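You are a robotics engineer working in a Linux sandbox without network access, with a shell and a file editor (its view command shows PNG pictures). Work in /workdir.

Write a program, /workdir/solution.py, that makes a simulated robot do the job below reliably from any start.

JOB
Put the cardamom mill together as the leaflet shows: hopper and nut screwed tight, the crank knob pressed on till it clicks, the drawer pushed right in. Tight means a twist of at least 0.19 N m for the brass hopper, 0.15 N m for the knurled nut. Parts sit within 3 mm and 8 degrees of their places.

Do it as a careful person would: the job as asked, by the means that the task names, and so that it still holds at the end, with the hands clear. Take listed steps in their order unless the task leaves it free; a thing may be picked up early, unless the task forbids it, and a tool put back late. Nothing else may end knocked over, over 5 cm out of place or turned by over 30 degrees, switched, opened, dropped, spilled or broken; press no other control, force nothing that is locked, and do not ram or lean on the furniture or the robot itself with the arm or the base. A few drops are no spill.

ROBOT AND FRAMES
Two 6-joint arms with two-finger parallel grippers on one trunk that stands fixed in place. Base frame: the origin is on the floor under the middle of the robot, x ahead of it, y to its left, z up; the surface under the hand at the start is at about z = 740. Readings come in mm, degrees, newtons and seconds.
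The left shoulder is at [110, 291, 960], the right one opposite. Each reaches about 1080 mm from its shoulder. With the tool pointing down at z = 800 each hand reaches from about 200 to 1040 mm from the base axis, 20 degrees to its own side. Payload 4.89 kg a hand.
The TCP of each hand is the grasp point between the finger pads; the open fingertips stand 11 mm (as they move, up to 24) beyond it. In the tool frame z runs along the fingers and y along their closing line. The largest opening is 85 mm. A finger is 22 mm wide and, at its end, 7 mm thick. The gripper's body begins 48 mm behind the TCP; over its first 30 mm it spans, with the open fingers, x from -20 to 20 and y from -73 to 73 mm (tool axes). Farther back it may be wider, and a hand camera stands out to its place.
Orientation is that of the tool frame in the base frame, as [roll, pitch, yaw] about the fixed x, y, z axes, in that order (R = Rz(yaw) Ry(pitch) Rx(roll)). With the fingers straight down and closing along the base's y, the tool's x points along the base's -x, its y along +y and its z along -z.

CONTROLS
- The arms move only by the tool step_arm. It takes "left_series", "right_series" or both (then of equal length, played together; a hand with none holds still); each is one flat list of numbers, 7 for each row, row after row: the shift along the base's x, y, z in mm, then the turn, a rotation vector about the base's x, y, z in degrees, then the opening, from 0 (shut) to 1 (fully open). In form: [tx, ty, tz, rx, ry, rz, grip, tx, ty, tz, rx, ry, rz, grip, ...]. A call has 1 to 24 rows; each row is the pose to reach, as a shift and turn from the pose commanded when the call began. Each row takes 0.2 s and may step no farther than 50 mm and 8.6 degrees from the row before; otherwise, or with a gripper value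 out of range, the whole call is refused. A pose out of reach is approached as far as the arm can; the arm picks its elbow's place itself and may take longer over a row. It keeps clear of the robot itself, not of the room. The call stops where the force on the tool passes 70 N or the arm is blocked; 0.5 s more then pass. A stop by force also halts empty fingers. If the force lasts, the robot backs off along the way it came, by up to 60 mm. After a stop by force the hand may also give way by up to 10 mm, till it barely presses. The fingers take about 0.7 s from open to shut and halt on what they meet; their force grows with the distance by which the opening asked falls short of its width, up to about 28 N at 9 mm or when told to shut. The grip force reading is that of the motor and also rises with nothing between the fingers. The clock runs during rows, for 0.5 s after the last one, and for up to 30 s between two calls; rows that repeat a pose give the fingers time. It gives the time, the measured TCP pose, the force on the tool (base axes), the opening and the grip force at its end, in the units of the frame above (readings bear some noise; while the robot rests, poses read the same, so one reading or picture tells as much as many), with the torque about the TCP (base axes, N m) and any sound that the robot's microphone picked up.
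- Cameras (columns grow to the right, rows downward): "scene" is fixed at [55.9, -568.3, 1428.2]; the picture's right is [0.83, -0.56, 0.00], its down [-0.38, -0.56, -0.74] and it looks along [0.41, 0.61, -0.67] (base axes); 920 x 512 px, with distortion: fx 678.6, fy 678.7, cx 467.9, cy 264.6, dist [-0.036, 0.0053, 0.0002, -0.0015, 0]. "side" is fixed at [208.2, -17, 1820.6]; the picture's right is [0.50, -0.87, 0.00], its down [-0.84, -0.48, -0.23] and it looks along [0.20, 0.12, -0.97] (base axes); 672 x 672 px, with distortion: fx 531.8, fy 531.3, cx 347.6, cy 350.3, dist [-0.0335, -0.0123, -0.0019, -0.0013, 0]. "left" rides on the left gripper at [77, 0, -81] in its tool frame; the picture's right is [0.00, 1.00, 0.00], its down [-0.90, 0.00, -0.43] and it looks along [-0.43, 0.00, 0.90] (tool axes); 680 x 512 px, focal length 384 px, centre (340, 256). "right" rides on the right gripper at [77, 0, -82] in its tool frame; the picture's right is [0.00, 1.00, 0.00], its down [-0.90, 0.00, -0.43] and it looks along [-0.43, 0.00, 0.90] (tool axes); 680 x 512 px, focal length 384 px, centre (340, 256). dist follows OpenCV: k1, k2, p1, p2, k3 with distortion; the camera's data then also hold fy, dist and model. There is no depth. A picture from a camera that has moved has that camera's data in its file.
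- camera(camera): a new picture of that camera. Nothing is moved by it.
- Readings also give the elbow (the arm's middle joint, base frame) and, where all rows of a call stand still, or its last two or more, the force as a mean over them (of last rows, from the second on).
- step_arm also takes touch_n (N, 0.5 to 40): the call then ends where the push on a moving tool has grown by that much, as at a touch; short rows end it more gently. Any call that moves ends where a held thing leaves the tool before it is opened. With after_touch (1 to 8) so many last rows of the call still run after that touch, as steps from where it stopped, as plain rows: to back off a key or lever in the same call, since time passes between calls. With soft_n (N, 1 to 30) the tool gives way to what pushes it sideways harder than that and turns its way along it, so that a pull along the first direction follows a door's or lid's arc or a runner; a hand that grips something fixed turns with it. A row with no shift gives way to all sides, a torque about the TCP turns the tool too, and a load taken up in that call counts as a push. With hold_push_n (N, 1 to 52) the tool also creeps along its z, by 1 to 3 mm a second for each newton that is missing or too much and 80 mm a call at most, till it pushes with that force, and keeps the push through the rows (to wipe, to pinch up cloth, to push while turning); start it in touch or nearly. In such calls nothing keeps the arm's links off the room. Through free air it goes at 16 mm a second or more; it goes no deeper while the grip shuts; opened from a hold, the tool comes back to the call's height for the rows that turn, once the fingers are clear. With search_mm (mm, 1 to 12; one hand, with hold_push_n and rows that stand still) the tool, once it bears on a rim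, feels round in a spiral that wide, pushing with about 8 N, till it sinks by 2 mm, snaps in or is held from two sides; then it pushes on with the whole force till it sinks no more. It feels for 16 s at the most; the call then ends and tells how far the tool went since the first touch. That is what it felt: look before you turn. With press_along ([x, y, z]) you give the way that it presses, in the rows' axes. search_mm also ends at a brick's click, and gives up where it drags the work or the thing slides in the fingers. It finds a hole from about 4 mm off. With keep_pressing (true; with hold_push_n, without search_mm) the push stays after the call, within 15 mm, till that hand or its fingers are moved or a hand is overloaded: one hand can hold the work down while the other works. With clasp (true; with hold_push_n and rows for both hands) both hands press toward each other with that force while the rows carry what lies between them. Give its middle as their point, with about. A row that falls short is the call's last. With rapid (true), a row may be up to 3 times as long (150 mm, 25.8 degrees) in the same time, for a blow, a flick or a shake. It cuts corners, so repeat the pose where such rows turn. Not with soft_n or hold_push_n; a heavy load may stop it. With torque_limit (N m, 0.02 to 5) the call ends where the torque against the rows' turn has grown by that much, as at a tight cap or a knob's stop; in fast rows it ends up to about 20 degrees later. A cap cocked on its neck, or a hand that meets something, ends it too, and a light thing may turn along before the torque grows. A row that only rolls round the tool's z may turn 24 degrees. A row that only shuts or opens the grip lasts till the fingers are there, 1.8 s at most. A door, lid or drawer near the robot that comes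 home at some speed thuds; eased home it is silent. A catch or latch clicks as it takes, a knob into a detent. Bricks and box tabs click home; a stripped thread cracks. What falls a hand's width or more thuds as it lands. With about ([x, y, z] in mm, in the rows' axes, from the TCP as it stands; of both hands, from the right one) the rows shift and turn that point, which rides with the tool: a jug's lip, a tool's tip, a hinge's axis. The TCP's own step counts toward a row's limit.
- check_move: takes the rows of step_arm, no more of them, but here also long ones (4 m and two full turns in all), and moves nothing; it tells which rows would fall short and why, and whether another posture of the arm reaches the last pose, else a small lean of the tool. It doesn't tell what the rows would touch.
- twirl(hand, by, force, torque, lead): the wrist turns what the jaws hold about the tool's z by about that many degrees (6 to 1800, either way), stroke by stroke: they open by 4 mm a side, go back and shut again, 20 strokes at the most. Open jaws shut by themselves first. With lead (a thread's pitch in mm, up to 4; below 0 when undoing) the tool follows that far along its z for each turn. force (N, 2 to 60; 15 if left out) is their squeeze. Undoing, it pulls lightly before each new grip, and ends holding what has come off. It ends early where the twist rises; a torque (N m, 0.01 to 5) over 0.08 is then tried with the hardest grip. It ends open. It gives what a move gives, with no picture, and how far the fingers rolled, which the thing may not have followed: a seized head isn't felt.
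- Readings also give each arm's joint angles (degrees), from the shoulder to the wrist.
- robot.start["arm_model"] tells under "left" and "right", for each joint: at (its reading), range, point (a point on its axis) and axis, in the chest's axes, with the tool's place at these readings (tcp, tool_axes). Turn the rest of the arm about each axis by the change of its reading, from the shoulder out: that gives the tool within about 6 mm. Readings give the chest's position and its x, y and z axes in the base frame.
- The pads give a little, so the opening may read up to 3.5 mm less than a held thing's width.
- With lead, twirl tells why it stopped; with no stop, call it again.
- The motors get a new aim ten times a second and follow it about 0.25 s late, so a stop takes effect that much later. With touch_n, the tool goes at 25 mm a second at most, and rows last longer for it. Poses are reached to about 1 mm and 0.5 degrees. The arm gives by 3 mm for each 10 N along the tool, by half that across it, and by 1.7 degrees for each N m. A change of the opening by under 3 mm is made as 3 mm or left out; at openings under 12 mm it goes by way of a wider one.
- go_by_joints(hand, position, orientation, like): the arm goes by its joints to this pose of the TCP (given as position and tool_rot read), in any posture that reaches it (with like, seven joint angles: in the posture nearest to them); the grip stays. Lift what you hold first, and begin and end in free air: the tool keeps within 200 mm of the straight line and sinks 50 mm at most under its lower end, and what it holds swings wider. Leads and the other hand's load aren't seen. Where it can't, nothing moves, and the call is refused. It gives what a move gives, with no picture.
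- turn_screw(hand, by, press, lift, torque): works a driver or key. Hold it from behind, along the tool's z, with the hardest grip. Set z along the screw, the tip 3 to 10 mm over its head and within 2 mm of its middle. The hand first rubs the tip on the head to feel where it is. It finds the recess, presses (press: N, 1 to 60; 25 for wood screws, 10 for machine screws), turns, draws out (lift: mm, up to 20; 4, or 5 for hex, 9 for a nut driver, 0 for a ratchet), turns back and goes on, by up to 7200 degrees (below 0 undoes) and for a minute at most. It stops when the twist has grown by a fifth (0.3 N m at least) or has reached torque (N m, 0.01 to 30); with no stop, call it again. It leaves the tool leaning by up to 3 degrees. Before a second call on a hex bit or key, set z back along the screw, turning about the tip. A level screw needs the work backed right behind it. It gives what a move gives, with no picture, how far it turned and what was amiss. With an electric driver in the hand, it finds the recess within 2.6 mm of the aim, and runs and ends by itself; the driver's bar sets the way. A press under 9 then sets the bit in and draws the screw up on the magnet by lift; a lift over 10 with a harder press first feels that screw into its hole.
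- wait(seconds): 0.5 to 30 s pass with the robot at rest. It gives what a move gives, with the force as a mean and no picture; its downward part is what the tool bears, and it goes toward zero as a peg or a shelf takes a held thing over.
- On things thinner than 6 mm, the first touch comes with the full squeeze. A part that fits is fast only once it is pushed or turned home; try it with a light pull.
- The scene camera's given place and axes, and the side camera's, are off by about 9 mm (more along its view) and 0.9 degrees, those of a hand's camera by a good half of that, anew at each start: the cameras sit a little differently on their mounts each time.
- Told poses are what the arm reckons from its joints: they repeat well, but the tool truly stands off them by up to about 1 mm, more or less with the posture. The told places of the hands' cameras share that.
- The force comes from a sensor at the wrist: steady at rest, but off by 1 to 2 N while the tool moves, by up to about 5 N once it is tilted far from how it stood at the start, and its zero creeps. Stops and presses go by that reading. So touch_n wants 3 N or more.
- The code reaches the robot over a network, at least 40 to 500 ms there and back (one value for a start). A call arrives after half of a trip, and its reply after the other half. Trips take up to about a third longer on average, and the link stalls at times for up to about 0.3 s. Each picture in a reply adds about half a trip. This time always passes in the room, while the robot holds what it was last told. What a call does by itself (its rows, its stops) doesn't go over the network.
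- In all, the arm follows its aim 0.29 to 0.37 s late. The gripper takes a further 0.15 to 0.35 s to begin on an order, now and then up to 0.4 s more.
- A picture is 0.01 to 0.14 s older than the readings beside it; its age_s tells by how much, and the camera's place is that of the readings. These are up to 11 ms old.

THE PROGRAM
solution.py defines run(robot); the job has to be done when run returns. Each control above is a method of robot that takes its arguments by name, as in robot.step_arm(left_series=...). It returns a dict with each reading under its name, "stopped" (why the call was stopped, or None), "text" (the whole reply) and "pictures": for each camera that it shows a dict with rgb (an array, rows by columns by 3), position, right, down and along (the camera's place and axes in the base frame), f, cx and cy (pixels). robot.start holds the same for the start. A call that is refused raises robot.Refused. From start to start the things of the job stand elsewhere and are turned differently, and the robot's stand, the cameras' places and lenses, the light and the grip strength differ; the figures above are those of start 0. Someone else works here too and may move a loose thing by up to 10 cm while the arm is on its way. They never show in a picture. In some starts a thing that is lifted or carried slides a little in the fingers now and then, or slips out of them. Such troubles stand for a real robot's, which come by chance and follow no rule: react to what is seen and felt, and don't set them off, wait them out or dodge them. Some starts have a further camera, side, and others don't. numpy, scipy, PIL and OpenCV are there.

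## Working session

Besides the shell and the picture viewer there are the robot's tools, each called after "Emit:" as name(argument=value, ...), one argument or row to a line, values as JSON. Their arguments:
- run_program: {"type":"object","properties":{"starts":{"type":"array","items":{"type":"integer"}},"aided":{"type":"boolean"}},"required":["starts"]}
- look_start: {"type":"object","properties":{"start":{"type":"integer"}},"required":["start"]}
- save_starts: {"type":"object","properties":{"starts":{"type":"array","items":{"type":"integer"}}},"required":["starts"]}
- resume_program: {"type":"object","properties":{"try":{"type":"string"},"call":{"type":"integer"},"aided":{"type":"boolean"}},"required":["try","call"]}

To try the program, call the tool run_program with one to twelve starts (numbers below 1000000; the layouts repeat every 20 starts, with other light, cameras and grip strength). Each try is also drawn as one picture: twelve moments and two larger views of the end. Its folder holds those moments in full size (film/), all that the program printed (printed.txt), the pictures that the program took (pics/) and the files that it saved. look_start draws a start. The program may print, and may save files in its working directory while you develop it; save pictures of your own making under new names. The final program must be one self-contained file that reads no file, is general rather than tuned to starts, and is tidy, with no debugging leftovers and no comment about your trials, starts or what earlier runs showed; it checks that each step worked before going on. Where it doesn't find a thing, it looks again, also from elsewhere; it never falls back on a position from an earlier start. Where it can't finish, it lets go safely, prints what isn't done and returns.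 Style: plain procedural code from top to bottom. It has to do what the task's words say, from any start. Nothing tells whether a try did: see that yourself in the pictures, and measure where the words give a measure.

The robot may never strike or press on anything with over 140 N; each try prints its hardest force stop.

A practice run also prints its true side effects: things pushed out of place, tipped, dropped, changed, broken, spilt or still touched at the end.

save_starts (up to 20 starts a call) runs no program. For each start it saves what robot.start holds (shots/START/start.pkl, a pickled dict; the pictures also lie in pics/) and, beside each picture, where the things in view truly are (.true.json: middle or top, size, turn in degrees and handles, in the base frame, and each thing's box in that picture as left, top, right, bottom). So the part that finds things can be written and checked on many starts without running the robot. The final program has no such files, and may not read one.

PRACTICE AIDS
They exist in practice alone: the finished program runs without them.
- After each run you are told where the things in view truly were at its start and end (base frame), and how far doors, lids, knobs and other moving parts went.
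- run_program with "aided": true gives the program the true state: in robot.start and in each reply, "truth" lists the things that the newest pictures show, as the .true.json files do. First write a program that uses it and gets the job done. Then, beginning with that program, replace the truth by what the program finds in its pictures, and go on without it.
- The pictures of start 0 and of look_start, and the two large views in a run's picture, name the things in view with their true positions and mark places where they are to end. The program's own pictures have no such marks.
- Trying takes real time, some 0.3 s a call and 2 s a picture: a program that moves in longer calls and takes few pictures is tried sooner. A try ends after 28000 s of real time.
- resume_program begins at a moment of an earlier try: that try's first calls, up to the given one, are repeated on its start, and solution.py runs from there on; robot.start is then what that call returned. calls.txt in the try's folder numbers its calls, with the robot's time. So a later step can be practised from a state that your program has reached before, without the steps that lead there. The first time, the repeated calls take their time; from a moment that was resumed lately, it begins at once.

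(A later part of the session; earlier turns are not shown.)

```bash
cd /workdir && cat src/g_find.py src/h_plan.py
```

```text
# ---------------------------------------------------------------- finding things

TABLE = 740.0
CELL = 2.0
CORNER, SIZE = np.array([100.0, -750.0]), (750, 500)
FURNITURE = ("draining board", "bamboo board", "cabinet")
ROUND = ("cone burr", "ring burr", "hopper", "bearing ring", "lid", "washer", "nut", "knob")
SPIN = {"shaft": 180, "cone burr": 60, "ring burr": 180, "bearing ring": 180}
# For each thing: its colour (see colour), and the angles about its y at which it can come to rest.
LOOKS = {
    "draining board": ((0.17, -0.28, 0.15), [0]),
    "bamboo board": ((0.16, -0.27, 0.06), [0]),
    "cabinet": ((0.35, -0.19, -0.54), [0]),
    "drawer": ((0.29, -0.35, -0.60), [0, 11, -11, 180]),
    "hopper": ((0.35, -1.05, -0.66), [0, 11, 21, 90, 180]),
    "bearing ring": ((0.00, 0.06, -0.80), [0, 11, 21, 164, 180]),
    "lid": ((0.22, -0.27, -0.09), [0, 11, 21]),
    "ring burr": ((0.03, 0.01, 0.00), [0, 11, 21, 90]),
    "crank": ((0.87, 0.02, -0.78), [0, 10, -10, 170]),
    "knob": ((0.42, -0.29, -0.64), [0, 20, 68, 83, 100, 114, 180]),
    "nut": ((0.25, -0.99, -0.21), [0, 24, 90, 180]),
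    "cone burr": ((0.04, -0.05, -0.85), [0, 26, 99, 180]),
    "washer": ((0.00, 0.06, 0.26), [0, 24]),
    "shaft": ((0.16, -0.22, -0.25), [90]),
}
# What tells a thing's front from its back, and the ways in which the rest of it looks the same.
MARKS = {
    "cabinet": (shape([], 2, [[(-25, 45, 12), (25, 45, 12)], *([(x, -45, 14), (x, -45, 46)] for x in (-29, 29)),
                              *([(x, -43, 12), (x, -25, 12)] for x in (-29, 29))]), [np.eye(4), turn(Z, 180)]),
    "drawer": (shape(SHAPES["drawer"]["solids"][2:], 1.2),
               [np.eye(4), turn(Z, 180), shift(0, 0, 35) @ turn(X, 180), shift(0, 0, 35) @ turn(Y, 180)]),
}
SOCKET = shift(-42.5, 110, 10)


def cells(points):
    """Column and row of the points in a map of the table."""
    return np.clip(np.round((points[..., :2] - CORNER) / CELL), 0, np.array(SIZE[::-1]) - 1).astype(np.int32)


def all_but(*names):
    return {name: pose for name, pose in places.items() if name not in names}


def height_map(things):
    heights = np.full(SIZE, TABLE, np.float32)
    hulls = [apply(pose, hull) for name, pose in things.items() for hull in SHAPES[name]["hulls"]]
    for hull in sorted(hulls, key=lambda hull: hull[:, 2].max()):
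        cv2.fillConvexPoly(heights, cv2.convexHull(cells(hull)), float(hull[:, 2].max()))
    return heights


def above(heights, points):
    """How far the points lie above the map."""
    index = cells(points)
    return points[..., 2] - heights[index[..., 1], index[..., 0]]


def edge_field(view, level):
    """The view's edges on a map at this level, as vectors at twice their angle, and how well each cell is seen."""
    eye, fine = view["camera"][:3, 3], (SIZE[1] * 2, SIZE[0] * 2)
    lens = np.array([[view["f"], 0, view["centre"][0]], [0, view["f"], view["centre"][1]], [0, 0, 1]])
    warp = lens @ view["camera"][:3, :3].T @ np.c_[X * CELL / 2, Y * CELL / 2, [*CORNER, level] - eye]
    tensor = np.zeros((*SIZE, 3), np.float32)
    for channel in cv2.split(view["image"]):
        flat = np.sqrt(cv2.warpPerspective(channel, warp, fine, flags=cv2.INTER_LINEAR | cv2.WARP_INVERSE_MAP) + 6)
        gx, gy = cv2.Sobel(flat, -1, 1, 0, scale=1 / 8), cv2.Sobel(flat, -1, 0, 1, scale=1 / 8)
        for k, (a, b) in enumerate(((gx, gx), (gx, gy), (gy, gy))):
            tensor[..., k] += cv2.GaussianBlur(a * b, (0, 0), 0.9)[::2, ::2]
    xx, xy, yy = cv2.split(tensor)
    seen = cv2.erode(view["open"], np.ones((9, 9)), borderValue=0)
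    seen = cv2.warpPerspective(seen, warp * [2, 2, 1], SIZE[::-1], flags=cv2.INTER_NEAREST | cv2.WARP_INVERSE_MAP)
    ys, xs = np.ogrid[:SIZE[0], :SIZE[1]]
    away = np.hypot(CORNER[0] + CELL * xs - eye[0], CORNER[1] + CELL * ys - eye[1]) / (eye[2] - level)
    seen = seen * np.clip(1.2 - away, 0, 0.6).astype(np.float32) * 1000
    return np.dstack([(xx - yy) / (xx + yy + 0.04) * seen, 2 * xy / (xx + yy + 0.04) * seen, seen]).astype(np.int16)


def edge_layers(views):
    """A function that gives, for a height, how clearly all views show an edge of each of 4 directions at each cell.
    An edge at right angles to one of these counts below 0."""
    level = TABLE + 25
    fields = [(view["camera"][:3, 3], edge_field(view, level)) for view in views]
    angles = np.arange(4) * np.pi / 4

    @functools.lru_cache(32)
    def layer(height):
        total = 0
        for eye, field in fields:
            scale = (eye[2] - height) / (eye[2] - level)
            warp = np.c_[np.eye(2) * scale, (eye[:2] - CORNER) / CELL * (1 - scale)]
            total = total + cv2.warpAffine(field, warp, SIZE[::-1])
        x, y, seen = cv2.split(total.astype(np.float32))
        return [(100 * (x * float(np.cos(a)) + y * float(np.sin(a))) / (seen + 300)).astype(np.int8) for a in angles]
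    return layer


def candidates(name, rest, layer, feet, count):
    """The poses at which the edges of a thing, resting so and seen from above, match best."""
    model, R = SHAPES[name], rot(Y * rest)
    base = frame(R=R) @ frame(-model["middle"])
    base[2, 3] -= apply(base, model["corners"])[:, 2].min()
    points, tangents = outline_points(model, apply(inv(base), Z * 5000))
    points, tangents = apply(base, points), tangents @ R.T
    top = ~hidden(model, base, points, Z * 5000) & (abs(tangents[:, 2]) < 0.8)
    chosen = np.random.default_rng(0).permutation(np.flatnonzero(top))[:70]
    points, normals = points[chosen], np.arctan2(tangents[chosen, 1], tangents[chosen, 0]) + np.pi / 2
    swept = min(model["reach"], 100) * (abs(np.sin(np.radians(rest))) if name in ROUND else 1)
    rim = int(norm(points[:, :2]).max() / CELL) + 1 if name not in FURNITURE else 90
    rows, columns = SIZE[0] - 2 * rim, SIZE[1] - 2 * rim
    best, which, poses = np.full((rows, columns), -9999, np.int16), np.zeros((rows, columns), np.int16), []
    for foot, yaw in itertools.product(feet, np.linspace(0, 360, int(swept * 1.7) + 1, endpoint=False)):
        offsets = np.round(points @ rot(Z * yaw)[:2].T / CELL).astype(int) + rim
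        directions = np.round((normals + np.radians(yaw)) * 8 / np.pi).astype(int) % 8
        total = np.zeros((rows, columns), np.int16)
        for (i, j), direction, height in zip(offsets, directions, np.round((points[:, 2] + foot) / 3) * 3):
            count_in = np.add if direction < 4 else np.subtract
            count_in(total, layer(height)[direction % 4][j:j + rows, i:i + columns], out=total)
        which[total > best] = len(poses)
        np.maximum(best, total, out=best)
        poses.append(shift(0, 0, foot) @ turn(Z, yaw) @ base)
    found = []
    for _ in range(count):
        j, i = np.unravel_index(best.argmax(), best.shape)
        found.append(shift(*(CORNER + CELL * np.array([i + rim, j + rim]))) @ poses[which[j, i]])
        best[max(0, j - 4):j + 5, max(0, i - 4):i + 5] = -9999
    return found


def seeing(views, pose, model, most=6):
    """The views that show the thing best."""
    points = apply(pose, model["inside"][:20])
    worth = [in_sight(view, points).mean() / norm(view["camera"][:3, 3] - points[0]) for view in views]
    return [views[k] for k in np.argsort(worth)[::-1][:most] if worth[k] > 0]


def colour(name, pose, views):
    """The thing's redness, blueness and brightness, as logarithms of its ratio to the table's grey."""
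    points, shades = apply(pose, SHAPES[name]["inside"]), []
    for view in views:
        shown = points[in_sight(view, points)]
        if len(shown) > 20:
            r, g, b = np.log(np.maximum(sample(view["image"], project(view, shown)[None])[0], 0) + 4).T - np.log(view["grey"] + 4)[:, None]
            shades.append(np.median([r - g, b - g, g], axis=1))
    return np.median(shades, axis=0) if shades else np.full(3, 9.0)


def unlikeness(name, pose, views):
    return norm((colour(name, pose, views) - LOOKS[name][0]) / [0.12, 0.2, 0.35])


def neighbours(name, pose):
    """The other things, held ones too, that are near enough to hide some of this one."""
    things = {**places, **{part: tool(hand) @ held for hand, (part, held) in state["held"].items()}}
    if name == "cabinet":
        things.update({part: pose @ at for part, at in mounted.items()})
    return [(SHAPES[other], at) for other, at in things.items()
            if other not in (name, "leaflet", *FURNITURE[:2]) and norm((at - pose)[:2, 3]) < 100]


def scan(name, poses, views, **options):
    """Tries many poses briefly, then fits the likeliest ones well."""
    tries = sorted((fit(SHAPES[name], pose, views[:3], spreads=(2.5, 1.5, 1), **options) for pose in poses), key=lambda result: -result[1])
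    return best_fit(SHAPES[name], [pose for pose, _ in tries[:3]], views, spreads=(2, 1.5, 1, 1, 0.8, 0.8), **options)


def fit_turns(name, pose, views, **options):
    """Fits a thing at all the turns at which it looks much the same."""
    if name not in MARKS:
        return scan(name, [pose @ turn(Z, angle) for angle in range(0, SPIN.get(name, 1), 12)], views, **options)
    marks, flips = MARKS[name]
    results = [fit(SHAPES[name], pose @ flip, views, **options) for flip in flips]
    merits = [score + fit(marks, at, views, (0.4, 0.4, 0.4, 0.1, 0.1, 0.1), (1, 0.8), [(SHAPES[name], at)])[1] - tilt(at) / 2000
              for at, score in results]
    log('flips', name, np.array(merits))  # DEV
    return results[np.argmax(merits)]


def search(name, views, layer, feet):
    """Looks for the thing all over the table; gives its pose, or None."""
    model, heights, found = SHAPES[name], height_map(all_but(name)), []
    slack = (5, 5, 1, 0.1, 0.1, 5) if name in FURNITURE else (4, 4, 3, 10, 10, 10)
    poses = [pose for rest in LOOKS[name][1] for pose in candidates(name, rest, layer, feet, 6)]
    if name == "shaft" and "draining board" in places:
        poses += [places["draining board"] @ SOCKET @ turn(axis, angle) for axis in (X, Y) for angle in (-3, 0, 3)]
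    for pose in poses:
        near = seeing(views, pose, model)
        unlike = unlikeness(name, pose, near)
        if unlike < 3.5 and np.mean(above(heights, apply(pose, model["inside"])) > -2) > 0.6:
            pose, score = fit(model, pose, near, slack)
            edges = np.mean([len(visible_edges(model, pose, view)[0]) for view in near]) / len(model["corners"])
            afloat = max(0, above(heights, apply(pose, model["corners"])).min() - 4)
            found.append(((score - 0.2) * edges ** 0.35 * np.exp(-(unlike / 4) ** 2 - afloat / 10), pose))
    if not found:
        return None
    pose = max(found, key=lambda entry: entry[0])[1]
    pose, score = fit_turns(name, pose, seeing(views, pose, model, 12 if name in MARKS else 6), slack=slack, others=neighbours(name, pose))
    log('search', name, ps(pose), '%.2f' % score, np.sort([f[0] for f in found])[::-1][:5], colour(name, pose, seeing(views, pose, model)))  # DEV
    if name in FURNITURE:
        pose = frame([*pose[:2, 3], TABLE], rot(Z * heading(pose[:3, 0])))
    return pose if score > 0.38 else None


def find_leaflet(points):
    """Takes the sloping plane that holds most of the high points for the leaflet, and notes the room it may fill."""
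    points = points[above(height_map(places), points) > 25]
    if len(points) < 10:
        return
    a, b, c = points[np.random.default_rng(0).integers(len(points), size=(3, 2000))]
    normals = unit(np.cross(b - a, c - a))
    on = (abs(normals @ points.T - (normals * a).sum(1)[:, None]) < 4) & (abs(abs(normals[:, 2:]) - 0.45) < 0.15)
    points = points[on[on.sum(1).argmax()]]
    if len(points) < 10:
        return
    middle = points.mean(0)
    normal = np.linalg.svd(points - middle, full_matrices=False)[2][2]
    back = -unit(normal * [1, 1, 0]) * np.sign(normal[2])
    slope, along = abs(normal[2]) / norm(normal[:2]), np.cross(back, Z)
    left, right = np.sort((points - middle) @ along)[[1, -2]]
    places["leaflet"] = frame(middle - (back * slope + Z) * (middle[2] - TABLE), np.c_[along, back, Z])
    ends = min(left, right - 425), max(right, left + 425)
    SHAPES["leaflet"] = dict(hulls=[np.array([(x, y, z + 10) for x in ends for y in (z * slope - 3, 200)]) for z in range(0, 270, 10)])
    log('leaflet', len(points), ps(places["leaflet"]), slope, ends)  # DEV
# ---------------------------------------------------------------- keeping clear and choosing grips

ANY = range(0, 360, 15)
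# The ways to hold each part, the best first: its width there, the place (x, y), the fingertips' heights and the hand's turns.
HOLDS = {
    "shaft": [(10, (0, 0), heights, range(30, 390, 60)) for heights in ((88, 93), (75, 65), (50, 35, 20))],
    "cone burr": [(19.7, (0, 0), (15.5, 18), ANY)],
    "ring burr": [(38.8, (0, 0), (12, 15), (0, 180, 20, 200, 160, 340)), (47.6, (0, 0), (12, 15), (90, 270))],
    "hopper": [(56.8, (0, 0), (46, 49), ANY)],
    "bearing ring": [(57, (0, 0), (8, 10), ANY)],
    "lid": [(56.8, (0, 0), (2, 4, 6), ANY)],
    "crank": [(19.8, (0, 0), (2, 4, 7), (0, 180)), (19.8, (0, 0), (7,), (90, 270)), (13.4, (30, 0), (1.5,), (0, 180)),
              (7, (70, 0), (11, 14), ANY)],
    "washer": [(21.8, (0, 0), (-1, 1), ANY)],
    "nut": [(25.6, (0, 0), (4, 7), ANY)],
    "knob": [(28, (0, 0), (18, 21), ANY)],
    "drawer": [(56, (0, -26), (12, 18), (90, 270)), (56, (0, 10), (12, 18), (90, 270))],
}
# The hand's greatest lean at the mill; how far a part may slide home by itself; its tilt when it lies on its side.
MOST_LEAN = {"shaft": 80, "cone burr": 30, "ring burr": 40, "hopper": 0, "nut": 0, "washer": 10, "knob": 60, "drawer": 40}
MOST_FALL = {"cone burr": 80, "ring burr": 32, "lid": 10, "washer": 6}
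LYING = {"cone burr": 99, "knob": 83, "ring burr": 90, "hopper": 90, "bearing ring": 90, "nut": 90, "crank": 90, "shaft": 90}
SPARE = 16
BACK = shift(0, 0, -45)


def block(xs, ys, zs, gap):
    """Points all over the faces of a box."""
    points = np.stack(np.meshgrid(*(np.linspace(a, b, int((b - a) / gap) + 2) for a, b in (xs, ys, zs))), -1)
    outer = np.ones(points.shape[:3], bool)
    outer[1:-1, 1:-1, 1:-1] = False
    return points[outer]


@functools.cache
def hand_points(width):
    """Points on the fingers, and on the rest of the hand with its camera."""
    tip, gap = finger_reach(width), width / 2
    finger = np.vstack([block((-11, 11), (gap, gap + 7), (tip - 38, tip), 5),
                        block((-8, 8), (gap + 7, gap + 14), (tip - 39, tip - 7), 7),
                        block((-15, 15), (gap + 2, gap + 34), (tip - 62, tip - 34), 7)])
    body = [block((-20, 20), (-73, 73), (-78, -48), 11), block((-38, 38), (-45, 45), (-142, -78), 11),
            block((61, 93), (-16, 16), (-97, -65), 11), block((38, 85), (-16, 16), (-110, -95), 11)]
    return np.vstack([finger, finger * [1, -1, 1]]), np.vstack(body)


def room(things):
    """Height maps of the things, each grown by so many mm."""
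    heights = height_map(things)
    return {margin: cv2.dilate(heights, cv2.getStructuringElement(cv2.MORPH_ELLIPSE if margin < 20 else cv2.MORPH_RECT, (margin + 1,) * 2))
            for margin in (2, 8, 16, 50)}


def clearance(pose, width, maps, margins=(2, 8)):
    fingers, body = hand_points(width)
    return min(above(maps[margins[0]], apply(pose, fingers)).min(), above(maps[margins[1]], apply(pose, body)).min() - 3)


def arm_points(hand, pose):
    """Points under the wrist's joints and the forearm, and the first wrist joint's place ahead of and above the shoulder."""
    middle, ahead, across = wrist(hand, pose[:3, 3], pose[:3, 2])
    first = middle - 100 * across
    end = first + SIDE[hand] * 127 * np.cross(Z, ahead)
    points = np.array([middle, first, (first + end) / 2, end, end - 80 * ahead + 25 * Z, end - 160 * ahead + 50 * Z]) - 60 * Z
    return points, (first - [60, 420 * SIDE[hand], 0]) @ ahead, first[2] - 960, ahead


def strain(hand, poses, widths, maps):
    """How awkward the hardest of these poses is for the hand; infinite if it can't take one of them."""
    worst = 0.0
    for pose in poses:
        free = min(clearance(pose, width, maps) for width in widths)
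        if free < 0 or any(h == hand and norm((p - pose)[:3, 3]) < 50 and abs(p - pose)[:3, :3].max() < 0.3 for h, p in state["barred"]):
            return np.inf
        points, out, up, ahead = arm_points(hand, pose)
        used = np.array([150 / max(out, 1), np.hypot(out, up) / 800, to_numbers(hand, pose)[5] / 165, pose[:3, 2] @ np.cross(Z, ahead) / 0.92])
        if abs(used).max() > 1 or above(maps[50], points).min() < 0 or abs(points[:, 1]).max() > state["breadth"]:
            return np.inf
        crowded = clearance(pose, widths[-1], maps, (8, 16)) < 0
        across = max(0, -SIDE[hand] * pose[1, 3]) / 220 + (320 / norm((pose[:3, 3] - 242 * pose[:3, 2])[:2] - [60, -420 * SIDE[hand]])) ** 8
        worst = max(worst, 7 * (1 + pose[2, 2]) + (used ** 8).sum() + 0.8 * crowded + max(0, 2 - free) / 4 + across)
    return worst + 0.3 * (hand != state["hand"])


def easiest(options, widths, things, hands=HANDS):
    """Of the options, each a list of poses, the hand and the one that suit best; earlier ones are preferred."""
    maps = room(things)
    ways = [(strain(hand, poses, widths, maps) + k / len(options), hand, poses) for k, poses in enumerate(options) for hand in hands]
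    cost, hand, poses = min(ways, key=lambda way: way[0])
    return (hand, poses) if cost < np.inf else (None, None)


def grips(name, pose, most_lean, holds=None):
    """The ways to take the part, each with its cost, width, turn, lean and the tool's pose in the part's frame."""
    up, top = pose[2, :3], SHAPES[name]["hulls"][0][:, 2].max()
    for i, (width, (x, y), heights, turns) in enumerate(HOLDS[name][:holds]):
        if 45 < tilt(pose) < 135 and name in (*ROUND, "shaft"):
            turns = heading(up), heading(up) + 180
        elif turns is ANY:
            turns = np.add(ANY, heading(up))
        for angle, lean in itertools.product(turns, range(-170, 190, 10)):
            plumb = np.degrees(np.arctan2(up @ rot(Z * angle)[:, 0], up[2]))
            if abs(lean) > most_lean or abs(wrap(lean - plumb)) > 60:
                continue
            sine = abs(np.sin(np.radians(lean)))
            for (j, height), (k, beyond) in itertools.product(enumerate(heights), enumerate((5, 2, 0) if sine > 0.6 else (5,))):
                height = height + 11 * sine ** 2
                height = top - height if abs(lean) > 90 and name != "shaft" else height
                place = shift(x, y, height) @ turn(Z, angle) @ turn(Y, lean) @ frame(R=DOWN) @ shift(0, 0, beyond * sine - finger_reach(width))
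                yield dict(cost=i + 0.25 * j + 0.6 * k, width=width, angle=angle, lean=lean, pose=place)


def routes(name, pose, ways, goals, hands=HANDS):
    """How to bring the part to a goal in one of these grips, the easiest first, as (cost, hand, grip, goal).
    goals(hand, grip, maps) gives the goals with their costs."""
    maps, picks, found = room(all_but(name)), [], []
    for grip, hand in itertools.product(ways, hands):
        at, width = pose @ grip["pose"], grip["width"]
        for wide, more in ((width + SPARE, 0), (width + SPARE / 2, 2)):
            cost = grip["cost"] + more + strain(hand, [at, at @ BACK], (width, wide), maps)
            if cost < np.inf:
                picks.append((cost, hand, dict(grip, wide=wide)))
                break
    for cost, hand, grip in sorted(picks, key=lambda pick: pick[0]):
        if (found and cost > found[0][0]) or len(found) > 600:
            break
        found += [(cost + more, hand, grip, goal) for more, goal in goals(hand, grip, maps) if more < np.inf]
        found.sort(key=lambda route: route[0])
    return found


def free_spots(name, near):
    """Flat, free places among the furniture, the nearest first."""
    heights, area = height_map(all_but(name)), np.zeros(SIZE, np.uint8)
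    around = np.ones((int(SHAPES[name]["reach"]) // 2 * 2 + 13,) * 2)
    corners = np.vstack([apply(places[thing], SHAPES[thing]["corners"]) for thing in FURNITURE if thing in places])
    cv2.fillConvexPoly(area, cv2.convexHull(cells(np.vstack([corners + 70 * Y, corners - 70 * Y]))), 1)
    flat = (cv2.dilate(heights, around) == cv2.erode(heights, around)) & (heights < TABLE + 11) & (cv2.erode(area, around) > 0)
    rows, columns = np.nonzero(flat)
    points, spots = np.c_[CORNER + CELL * np.c_[columns, rows], heights[rows, columns]], []
    while len(points) and len(spots) < 8:
        spots.append(points[norm(points - near).argmin()])
        points = points[norm(points - spots[-1]) > 70]
    return spots


def resting(name, rest, near):
    """Goals (see routes) at which the part comes to rest at this tilt, out of the way."""
    spots = free_spots(name, near)
    if name == "shaft" and rest == 0:
        spots = [(places["draining board"] @ SOCKET)[:3, 3]] if "draining board" in places else []

    def goals(hand, grip, maps):
        lying = turn(Y, -rest * np.sign(grip["lean"])) @ turn(Z, -grip["angle"])
        lying[2, 3] -= apply(lying, SHAPES[name]["corners"])[:, 2].min()
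        lying[:2, 3] -= apply(lying, SHAPES[name]["middle"])[:2]
        for spot, yaw in itertools.product(spots, range(0, 360, 30)):
            goal, width = frame(spot, rot(Z * yaw)) @ lying, grip["width"]
            yield strain(hand, [shift(0, 0, 2) @ goal @ grip["pose"]], (width, width + SPARE), maps) + norm(spot - near) / 200, goal
    return goals


def travel(hand, goal):
    """Rises straight up, passes over all that is in the way, and comes straight down to the goal."""
    start, maps, points = state["aim"][hand], room(places), np.vstack(hand_points(round(opening(hand))))
    if hand in state["held"]:
        name, held = state["held"][hand]
        points = np.vstack([points, apply(held, SHAPES[name]["corners"])])
    far = hand not in state["held"] and norm((goal - start)[:2, 3]) > 150
    heights = np.maximum(maps[16], TABLE + (215 if state["doubt"] else 150 if far else 65))
    poses, levels = [start.copy(), *path(hand, start, [goal], 15, 2.5)], []
    for pose in poses:
        arm, out, _, ahead = arm_points(hand, pose)
        if pose is not poses[0] and pose is not poses[-1]:
            pose[:3, 3] += ahead * max(0, 150 - out)
        levels.append(pose[2, 3] + max(0, 10 - above(heights, apply(pose, points)).min(), -above(maps[50], arm).min()))
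    for k, pose in enumerate(poses):
        pose[2, 3] = max(levels[max(0, k - 4):k + 5])
    check = [*poses[::len(poses) // 20 + 1], poses[-1], goal]
    verdict = state["robot"].check_move(**series(hand, check))["text"]
    if "fall short" in verdict:
        log('check', verdict)  # DEV
        state["barred"].append((hand, goal))
        raise Trouble(f"the {hand} arm can't get there")
    rise, sink = ([pose] * (2 if pose[2, 3] > end[2, 3] + 5 else 0) for pose, end in ((poses[0], start), (poses[-1], goal)))
    move(hand, *rise, *poses[3:-1:3], *sink, goal, step=30 if hand in state["held"] and len(poses) < 4 else 48)


def park(hand):
    rest = pointing([470, 480 * SIDE[hand], 1200])
    if norm((state["aim"][hand] - rest)[:3, 3]) > 10:
        travel(hand, rest)


def use(hand):
    """Gets the other hand out of this one's way."""
    if hand is None:
        raise Trouble("neither hand has room")
    state["hand"] = hand
    park(HANDS[1 - HANDS.index(hand)])
```

```bash
cd /workdir && sed -n 1,360p src/i_job.py
```

```text
# ---------------------------------------------------------------- looking round

SURVEY = ((450, 240, 0, 25), (680, 240, 0, 25), (750, 130, 0, 0), (500, 40, -20, 0), (520, 140, 90, 0), (560, 380, -90, 0))


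def note(name, pose):
    """Notes a thing's pose. What is mounted goes with the cabinet."""
    places[name] = pose
    if name in mounted:
        mounted[name] = inv(places["cabinet"]) @ pose
    if name == "cabinet":
        places.update({part: pose @ at for part, at in mounted.items()})


def survey():
    """Looks over the whole table, from a little elsewhere each time, and finds what is not where it was."""
    stage('survey')  # DEV
    views, aside = [], np.sin(2.4 * state["surveys"])
    state["surveys"] += 1
    for hand in HANDS:
        use(hand)
        park(hand)
        set_grip(hand, 85)
        for x, y, yaw, lean in SURVEY:
            move(hand, pointing([x, (y + 30 * aside) * SIDE[hand], 1045], (yaw + 12 * aside) * SIDE[hand], lean))
            views.append(look(hand))
        if hand not in state["grey"]:
            calibrate(hand, views[-len(SURVEY):])
    for name in [name for name in places if name in LOOKS and name not in mounted]:
        near = seeing(views, places[name], SHAPES[name])
        pose, score = fit(SHAPES[name], places[name], near, (1, 1, 1, 2, 2, 2), others=neighbours(name, places[name]))
        log('still', name, '%.2f' % score, '%.1f' % unlikeness(name, pose, near))  # DEV
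        if score < 0.45 or norm((pose - places[name])[:3, 3]) > 3 or name in HOLDS and unlikeness(name, pose, near) > 3.5:
            for gone in [name, *mounted] if name == "cabinet" else [name]:
                del places[gone]
    layer = edge_layers(views)
    for name in LOOKS:
        if name in HOLDS and "leaflet" not in places:
            find_leaflet(room_points(views))
        if name not in places and name not in mounted:
            feet = [0] if name in FURNITURE else [0, 10, 18] + [76, 152] * (state["surveys"] > 2)
            pose = search(name, views, layer, np.add(feet, TABLE))
            if pose is not None:
                note(name, pose)
    breadth = max([600] + [abs(places[name][1, 3]) + 390 for name in FURNITURE if name in places])
    state.update(views=views, doubt="cabinet" not in places, breadth=breadth)


def need(name):
    """Makes sure that it is known where the cabinet and this thing are."""
    if state["doubt"] or name not in places:
        survey()
    if state["doubt"] or name not in places:
        raise Trouble(f"the {'cabinet' if state['doubt'] else name} isn't found")


def study(hand, anchor):
    """Two views, from left and right, of what the hand would hold at the anchor."""
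    set_grip(hand, 85)
    views = []
    for side in (1, -1):
        options = [[shift(0, 0, up) @ anchor @ shift(x, side * y, -70)] for up in (0, 40, 90) for y in (45, 20) for x in (-40, -10, 20)]
        _, poses = easiest(options, [85], places, [hand])
        if poses:
            travel(hand, poses[0])
            views.append(look(hand))
    if not views:
        state["barred"].append((hand, anchor))
        raise Trouble("there is no room to look from")
    return views


def refit_cabinet(views):
    """Follows the cabinet, which may have slid or turned a little, if the views show it."""
    pose = places["cabinet"]
    options = dict(slack=(1.5, 1.5, 0.15, 0.02, 0.02, 1), others=neighbours("cabinet", pose))
    if sum(len(visible_edges(SHAPES["cabinet"], pose, view, options["others"])[0]) for view in views) < 120:
        log('cabinet out of sight')  # DEV
        return
    best = fit(SHAPES["cabinet"], pose, views, **options)
    if best[1] < 0.55:
        poses = [pose @ shift(x, y) @ turn(Z, angle) for angle in range(-28, 12, 4) for x, y in 4 * np.array(SIDEWAYS)[:5, :2]]
        best = max(best, scan("cabinet", poses, views, **options), key=lambda result: result[1])
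    log('cabinet', ps(best[0]), '%.2f' % best[1], 'moved', (inv(pose) @ best[0])[:3, 3])  # DEV
    if best[1] < 0.38:
        state["doubt"] = True
        raise Trouble("the cabinet isn't where it was")
    note("cabinet", best[0])


def refit_held(hand, view):
    """Finds how the part lies in the fingers, where it may have slid."""
    name, held = state["held"][hand]
    own, pads = [dict(view, camera=state["mount"][hand])], apply(inv(held), Z * 15)
    pose, score = fit(SHAPES[name], held, own, (1.5, 0.7, 0.4, 1, 2, 3), pivot=pads)
    slides = [shift(x, 0, z + 15) @ turn(Y, angle) @ shift(0, 0, -15) @ held for x in (-4, 0, 4) for z in (0, 4) for angle in (-12, -6, 0, 6, 12)]
    slid, better = scan(name, slides, own, slack=(2, 0.5, 2, 1, 5, 5), pivot=pads)
    log('held', name, *(f"| {(p - held)[:3, 3]} {rotvec(p[:3, :3] @ held[:3, :3].T)} {s:.2f}" for p, s in ((pose, score), (slid, better))))  # DEV
    if max(score, better) < 0.3:
        raise Trouble(f"the {name} lies amiss in the fingers")
    state["held"][hand] = name, slid if better > score + 0.08 else pose


def find_shaft(views):
    """The shaft as it leans in its play. Its turn is noted."""
    upright = places["shaft"]
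    options = dict(slack=(0.2, 0.2, 0.3, 2, 2, 3), pivot=Z * 10, others=neighbours("shaft", upright))
    leans = np.linspace(-1.6, 1.6, 5)
    pose, score = scan("shaft", [upright @ frame(Z * 10, rot([a, b, 0])) @ shift(0, 0, -10) for a in leans for b in leans], views, **options)
    if "crank" not in mounted:
        spun, better = scan("shaft", [pose @ turn(Z, angle) for angle in range(-90, 90, 10)], views, **options)
        log('spin', ps(pose), '%.2f' % score, ps(spun), '%.2f' % better)  # DEV
        pose, score = (spun, better) if better > score + 0.04 else (pose, score)
        note("shaft", frame(upright[:3, 3], rot(Z * heading(pose[:3, 0]))))
    log('shaft tip', apply(inv(places["cabinet"]) @ pose, Z * 129.5), '%.1f %.2f' % (heading(pose[:3, 0]), score))  # DEV
    return pose if score > 0.25 else upright


def find_crank(views, sweep=12):
    """Notes how the crank points: drooping on the shaft, or, once the nut is on, leaning with it."""
    level = frame(apply(places["cabinet"], Z * (SEATS["crank"] + 0.3)), rot(Z * heading(places["crank"][:3, 0])))
    if "nut" in state["fast"]:
        droops, options = [np.eye(4), shift(2.5) @ turn(Y, 1.5)], dict(slack=(0.2, 0.2, 0.2, 0.5, 0.5, 4), pivot=Z * -94)
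    else:
        droops = [np.eye(4), shift(2.5) @ turn(Y, 4), shift(2.5) @ turn(Y, 8), shift(0, 2.5), shift(0, -2.5)]
        options = dict(slack=(2, 2, 0.7, 2, 3, 4), pivot=Z * 6)
    poses = [level @ turn(Z, angle) @ droop for angle in range(-sweep, sweep + 1, 3) for droop in droops]
    others = neighbours("crank", level)
    kept = scan("crank", [places["crank"]], views, slack=(0.7, 0.7, 0.5, 0.4, 0.4, 1), others=others)
    swept = scan("crank", poses, views, others=others, **options)
    pose, score = swept if swept[1] > kept[1] + 0.04 else kept
    log('kept/swept', *(f"| {apply(inv(places['cabinet']) @ p, [70, 0, 23.5])} {s:.2f}" for p, s in (kept, swept)))  # DEV
    log('crank', ps(inv(places["cabinet"]) @ pose), 'heading %.1f %.2f' % (heading(pose[:3, 0]), score))  # DEV
    if score < 0.4 and sweep < 180:
        find_crank(views, 180)
    elif score > 0.3:
        note("crank", pose)
        if "knob" in mounted:
            note("knob", pose @ KNOB)


# ---------------------------------------------------------------- taking parts up and setting them down

# Heights over the cabinet's foot: where each part's underside ends up, and where its key (hexagon or square) first meets.
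SEATS = {"shaft": 56, "cone burr": 76, "ring burr": 76, "hopper": 76, "bearing ring": 127.8, "lid": 141.8,
         "crank": 159.6, "washer": 171.4, "nut": 175.5, "knob": 165.3, "drawer": 12}
KEYS = {"cone burr": 160, "crank": 171}
# How far above its seat a part stops until it is screwed or pressed home.
SHORT = {"hopper": 10, "nut": 6.3, "knob": 4}
# While the nut is screwed on, the crank points to the left hand, which steadies it.
CRANK_HEADING = 90
KNOB = shift(70, 0, 5.7)
# The drawer in front of its opening, started in it, and right in.
LANE, SHUT = (shift(0, -94, 14), shift(0, -52, 14)), shift(0, -5.7, 12)


def seats(name):
    """The poses in which the part may go onto the mill."""
    cabinet = places["cabinet"]
    if name == "drawer":
        return [cabinet @ LANE[1]]
    point = (places["crank"] @ KNOB)[:3, 3] if name == "knob" else apply(cabinet, Z * SEATS[name])
    shaft = heading(places["shaft"][:3, 0]) if "shaft" in mounted else CRANK_HEADING
    yaws = {"shaft": CRANK_HEADING + np.arange(0, 360, 90), "cone burr": shaft + np.arange(0, 360, 60),
            "ring burr": heading(cabinet[:3, 0]) + np.array([0, 180]), "bearing ring": heading(cabinet[:3, 0]) + np.array([0, 180]),
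            "crank": [CRANK_HEADING + wrap(shaft - CRANK_HEADING, 90)]}
    return [frame(point, rot(Z * yaw)) for yaw in yaws.get(name, range(0, 360, 30))]


def entry(name, seat):
    """The height at which the part first meets the mill on its way down."""
    return seat[2, 3] + {"shaft": 20, "knob": 18}.get(name, 185.7 - SEATS[name])


def hover(name, seat, grip):
    """A tool pose short of the seat, from which the camera sees both the part and where it goes."""
    if name == "drawer":
        return seat @ inv(LANE[1]) @ LANE[0] @ shift(0, -4, 25) @ grip
    pose = shift(0, 0, entry(name, seat) + (24 if name == "shaft" else 14) - seat[2, 3]) @ seat @ grip
    aside = HOLDS[name][0][0] / 2 + 8 + 20 * norm(pose[:2, 2])
    return frame((16 * pose[:3, 1] - aside * unit(pose[:3, 0] * [1, 1, 0])) * [1, 1, 0]) @ pose


def fall(name, pose, width, maps):
    """How far above its seat the part has to be let go for the hand, which would end at this pose, to stay clear."""
    return max(0.0, 0.5 - clearance(shift(0, 0, SHORT.get(name, 0) / 2) @ pose, width, maps))


def routes_to_mill(name, pose):
    options = seats(name)

    def goals(hand, grip, maps):
        for seat in options:
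            drop = fall(name, seat @ grip["pose"], grip["width"], maps)
            if drop <= MOST_FALL.get(name, 0):
                poses = [shift(0, 0, drop + SHORT.get(name, 0) / 2) @ seat @ grip["pose"], hover(name, seat, grip["pose"])]
                roll = to_numbers(hand, poses[0])[5] if name in ("hopper", "nut") else 80
                yield strain(hand, poses, [grip["width"]], maps) + 4 * drop / MOST_FALL.get(name, 1) + ((roll - 80) / 60) ** 2, seat
    return routes(name, pose, grips(name, pose, MOST_LEAN.get(name, 20), 2), goals, ["right"] if name == "nut" else HANDS)


def detours(name, pose, rest, most_lean, onward):
    """As a list of one, the easiest route that sets the part down at this tilt so that there is a route onward."""
    tried = []
    for route in routes(name, pose, grips(name, pose, most_lean), resting(name, rest, pose[:3, 3])):
        goal = route[3]
        mark = np.r_[goal[:3, 3] / 60, goal[:3, 2 if name in ROUND else 0] / 0.6]
        if len(tried) < 12 and all(norm(mark - other) > 1 for other in tried):
            tried.append(mark)
            if onward(goal):
                return [route]
    return []


def choose_route(name):
    """Hand, grip and goal for the part, and whether that goal is on the mill or only a better place to take it from."""
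    def stand_up(pose):
        return detours(name, pose, 0, 70, lambda goal: routes_to_mill(name, goal))

    pose = places[name]
    direct = routes_to_mill(name, pose)
    found = direct or stand_up(pose)
    if not found and name in LYING and tilt(pose) > 45:
        found = detours(name, pose, LYING[name], 180, lambda goal: routes_to_mill(name, goal) or stand_up(goal))
    if not found:
        del places[name]
        raise Trouble(f"there is no way to take the {name}")
    return *found[0][1:], bool(direct)


def confirm(name, views, first):
    """Refits a loose part to close views, or gives it up as not being there."""
    pose = places.pop(name)
    options = dict(slack=(4, 4, 3, 10, 10, 10), others=neighbours(name, pose))
    if first:
        upright = frame(apply(pose, SHAPES[name]["middle"]), rot(Z * heading(pose[:3, 0]))) @ frame(-SHAPES[name]["middle"])
        pose = scan(name, [shift(4 * x, 4 * y) @ start for start in [pose] + [upright] * (tilt(pose) < 30) for x, y, _ in SIDEWAYS], views, **options)[0]
        pose, score = fit_turns(name, pose, views, **options)
    else:
        pose = fit(SHAPES[name], pose, views, spreads=(1.5, 1, 0.8, 0.8), **options)[0]
        score = fit(SHAPES[name], pose, views[-1:], (0.5, 0.5, 0.5, 1, 1, 1), (1, 0.8), options["others"])[1]
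    log('close', name, ps(pose), '%.2f' % score, 'unlike %.1f' % unlikeness(name, pose, views))  # DEV
    if score < 0.36:
        raise Trouble(f"the {name} isn't where it was")
    places[name] = pose


def take(hand, name, grip, views):
    width = grip["width"]
    set_grip(hand, grip["wide"])
    travel(hand, places[name] @ grip["pose"] @ BACK)
    confirm(name, views + [look(hand)], False)
    pose = places.pop(name)
    goal = pose @ grip["pose"]
    if feel(hand, goal, step=5, touch=6):
        log('touched', (inv(goal) @ tool(hand))[:3, 3])  # DEV
        move(hand, state["aim"][hand] @ shift(0, 0, -2))
    arrived = norm((tool(hand) - goal)[:3, 3]) < 4.5
    if arrived:
        set_grip(hand, 0)
    log('gripped', name, opening(hand), 'off', (inv(goal) @ tool(hand))[:3, 3], 'F', force(hand))  # DEV
    if not arrived or abs(opening(hand) - width) > min(7.5, width / 2):
        set_grip(hand, max(grip["wide"], opening(hand) + SPARE / 2))
        move(hand, state["aim"][hand] @ BACK)
        raise Trouble(f"the grip on the {name} failed")
    state["held"][hand] = name, inv(tool(hand)) @ pose
    state["taken"] = grip, pose
    move(hand, shift(0, 0, 25) @ state["aim"][hand], step=10)


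def release(hand):
    """Opens the fingers; gives the pose in which the part was let go."""
    name, held = state["held"].pop(hand)
    pose = tool(hand) @ held
    set_grip(hand, opening(hand) + SPARE)
    return pose


def set_down(hand, goal):
    name, held = state["held"][hand]
    travel(hand, shift(0, 0, 35) @ goal @ inv(held))
    feel(hand, shift(0, 0, -3) @ goal @ inv(held), touch=4)
    places[name] = release(hand)
    move(hand, state["aim"][hand] @ BACK)


def fetch(name):
    """Takes the part in a grip that suits the mill, setting it down another way first if need be. Gives hand and seat."""
    for _ in range(4):
        need(name)
        stage(name + ' pick')  # DEV
        hand, grip, _, _ = choose_route(name)
        use(hand)
        views = study(hand, places[name] @ grip["pose"])
        confirm(name, views, True)
        hand, grip, goal, direct = choose_route(name)
        log('route', name, hand, direct, 'pick', to_numbers(hand, places[name] @ grip['pose']), 'place', to_numbers(hand, goal @ grip['pose']), grip['cost'])  # DEV
        use(hand)
        take(hand, name, grip, views)
        if direct:
            return hand, goal
        set_down(hand, goal)
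    raise Trouble(f"the {name} won't lie so that it can be mounted")


def let_go():
    """Sets down what a hand holds, on a free spot or else where it came from, and takes the hands out of the way."""
    for hand in HANDS[::-1]:
        if hand in state["held"]:
            name, (grip, origin) = state["held"][hand][0], state["taken"]
            goals = [goal for rest in (0, LYING.get(name, 0)) for goal in resting(name, rest, origin[:3, 3])(hand, grip, room(places))]
            cost, goal = min(goals, key=lambda goal: goal[0], default=(np.inf, None))
            set_down(hand, goal if cost < np.inf else origin)
        elif opening(hand) > state["grip"][hand] + 3:
            set_grip(hand, opening(hand) + SPARE)
        park(hand)


# ---------------------------------------------------------------- putting parts on

SIDEWAYS = [(0, 0, 0), (1, 0, 0), (-1, 0, 0), (0, 1, 0), (0, -1, 0), (1, 1, 0), (-1, -1, 0), (1, -1, 0), (-1, 1, 0)]
TWISTS = [(0, 0, angle) for angle in (6, -6, 12, -12, 19, -19, 26)] + SIDEWAYS[1:5]


def lower(hand, name, seat, mouth):
    """Lowers the held part from over the mouth to its seat, trying to the sides where it sticks. Tells whether it got there."""
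    grip, top = inv(state["held"][hand][1]), entry(name, seat)
    drop = min(fall(name, seat @ grip, state["taken"][0]["width"], room(places)), MOST_FALL.get(name, 0))
    goal = seat[2, 3] + SHORT.get(name, 0) + drop
    floor, enough = goal if drop else goal - 4, goal + (1.7 if name == "nut" else 3)

    def at(height, offset):
        way = np.clip((top - 6 - height) / 15, 0, 1)
        return frame([*(mouth + way * (seat[:2, 3] - mouth) + offset[:2]), height], rot(Z * offset[2]) @ seat[:3, :3]) @ grip

    def sink(height, offset):
        """Goes down to a touch, and on from there for as long as the part gives way."""
        for touch in (3, 6, 6, 6):
            feel(hand, *(at(level, offset) for level in np.arange(height - 1, floor, -2.4)), at(floor, offset), touch=touch)
            before, height = height, (tool(hand) @ inv(grip))[2, 3]
            log('peck', name, offset, touch, 'z %.1f' % (height - places["cabinet"][2, 3]), 'goal %.1f' % (goal - places["cabinet"][2, 3]), 'F', force(hand), 'lat', (tool(hand) - at(height, offset))[:2, 3])  # DEV
            if height < enough or touch > 3 and height > before - 0.8:
                break
            offset = offset + (tool(hand) - at(height, offset))[:3, 3] * [1, 1, 0]
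        return height

    level, base, offset, tries = top, np.zeros(3), np.zeros(3), [*SIDEWAYS, (0, 0, 0)]
    while tries:
        last, offset = offset, base + tries.pop(0)
        move(hand, at(level + 8, last), at(level + 8, offset), at(level + 3, offset), step=10)
        reached = sink(level + 1, offset)
        if reached < enough:
            return True
        if reached < level - 3:
            keyed = abs(reached - places["cabinet"][2, 3] - KEYS.get(name, 0)) < 3
            level, base, tries = reached, offset, [*(TWISTS if keyed else SIDEWAYS[1:]), (0, 0, 0)]
    if reached < min(top - 20, seat[2, 3] + MOST_FALL.get(name, 0)):
        return True
    move(hand, at(level + 8, offset), at(top + 14, offset), step=10)
    return False
```

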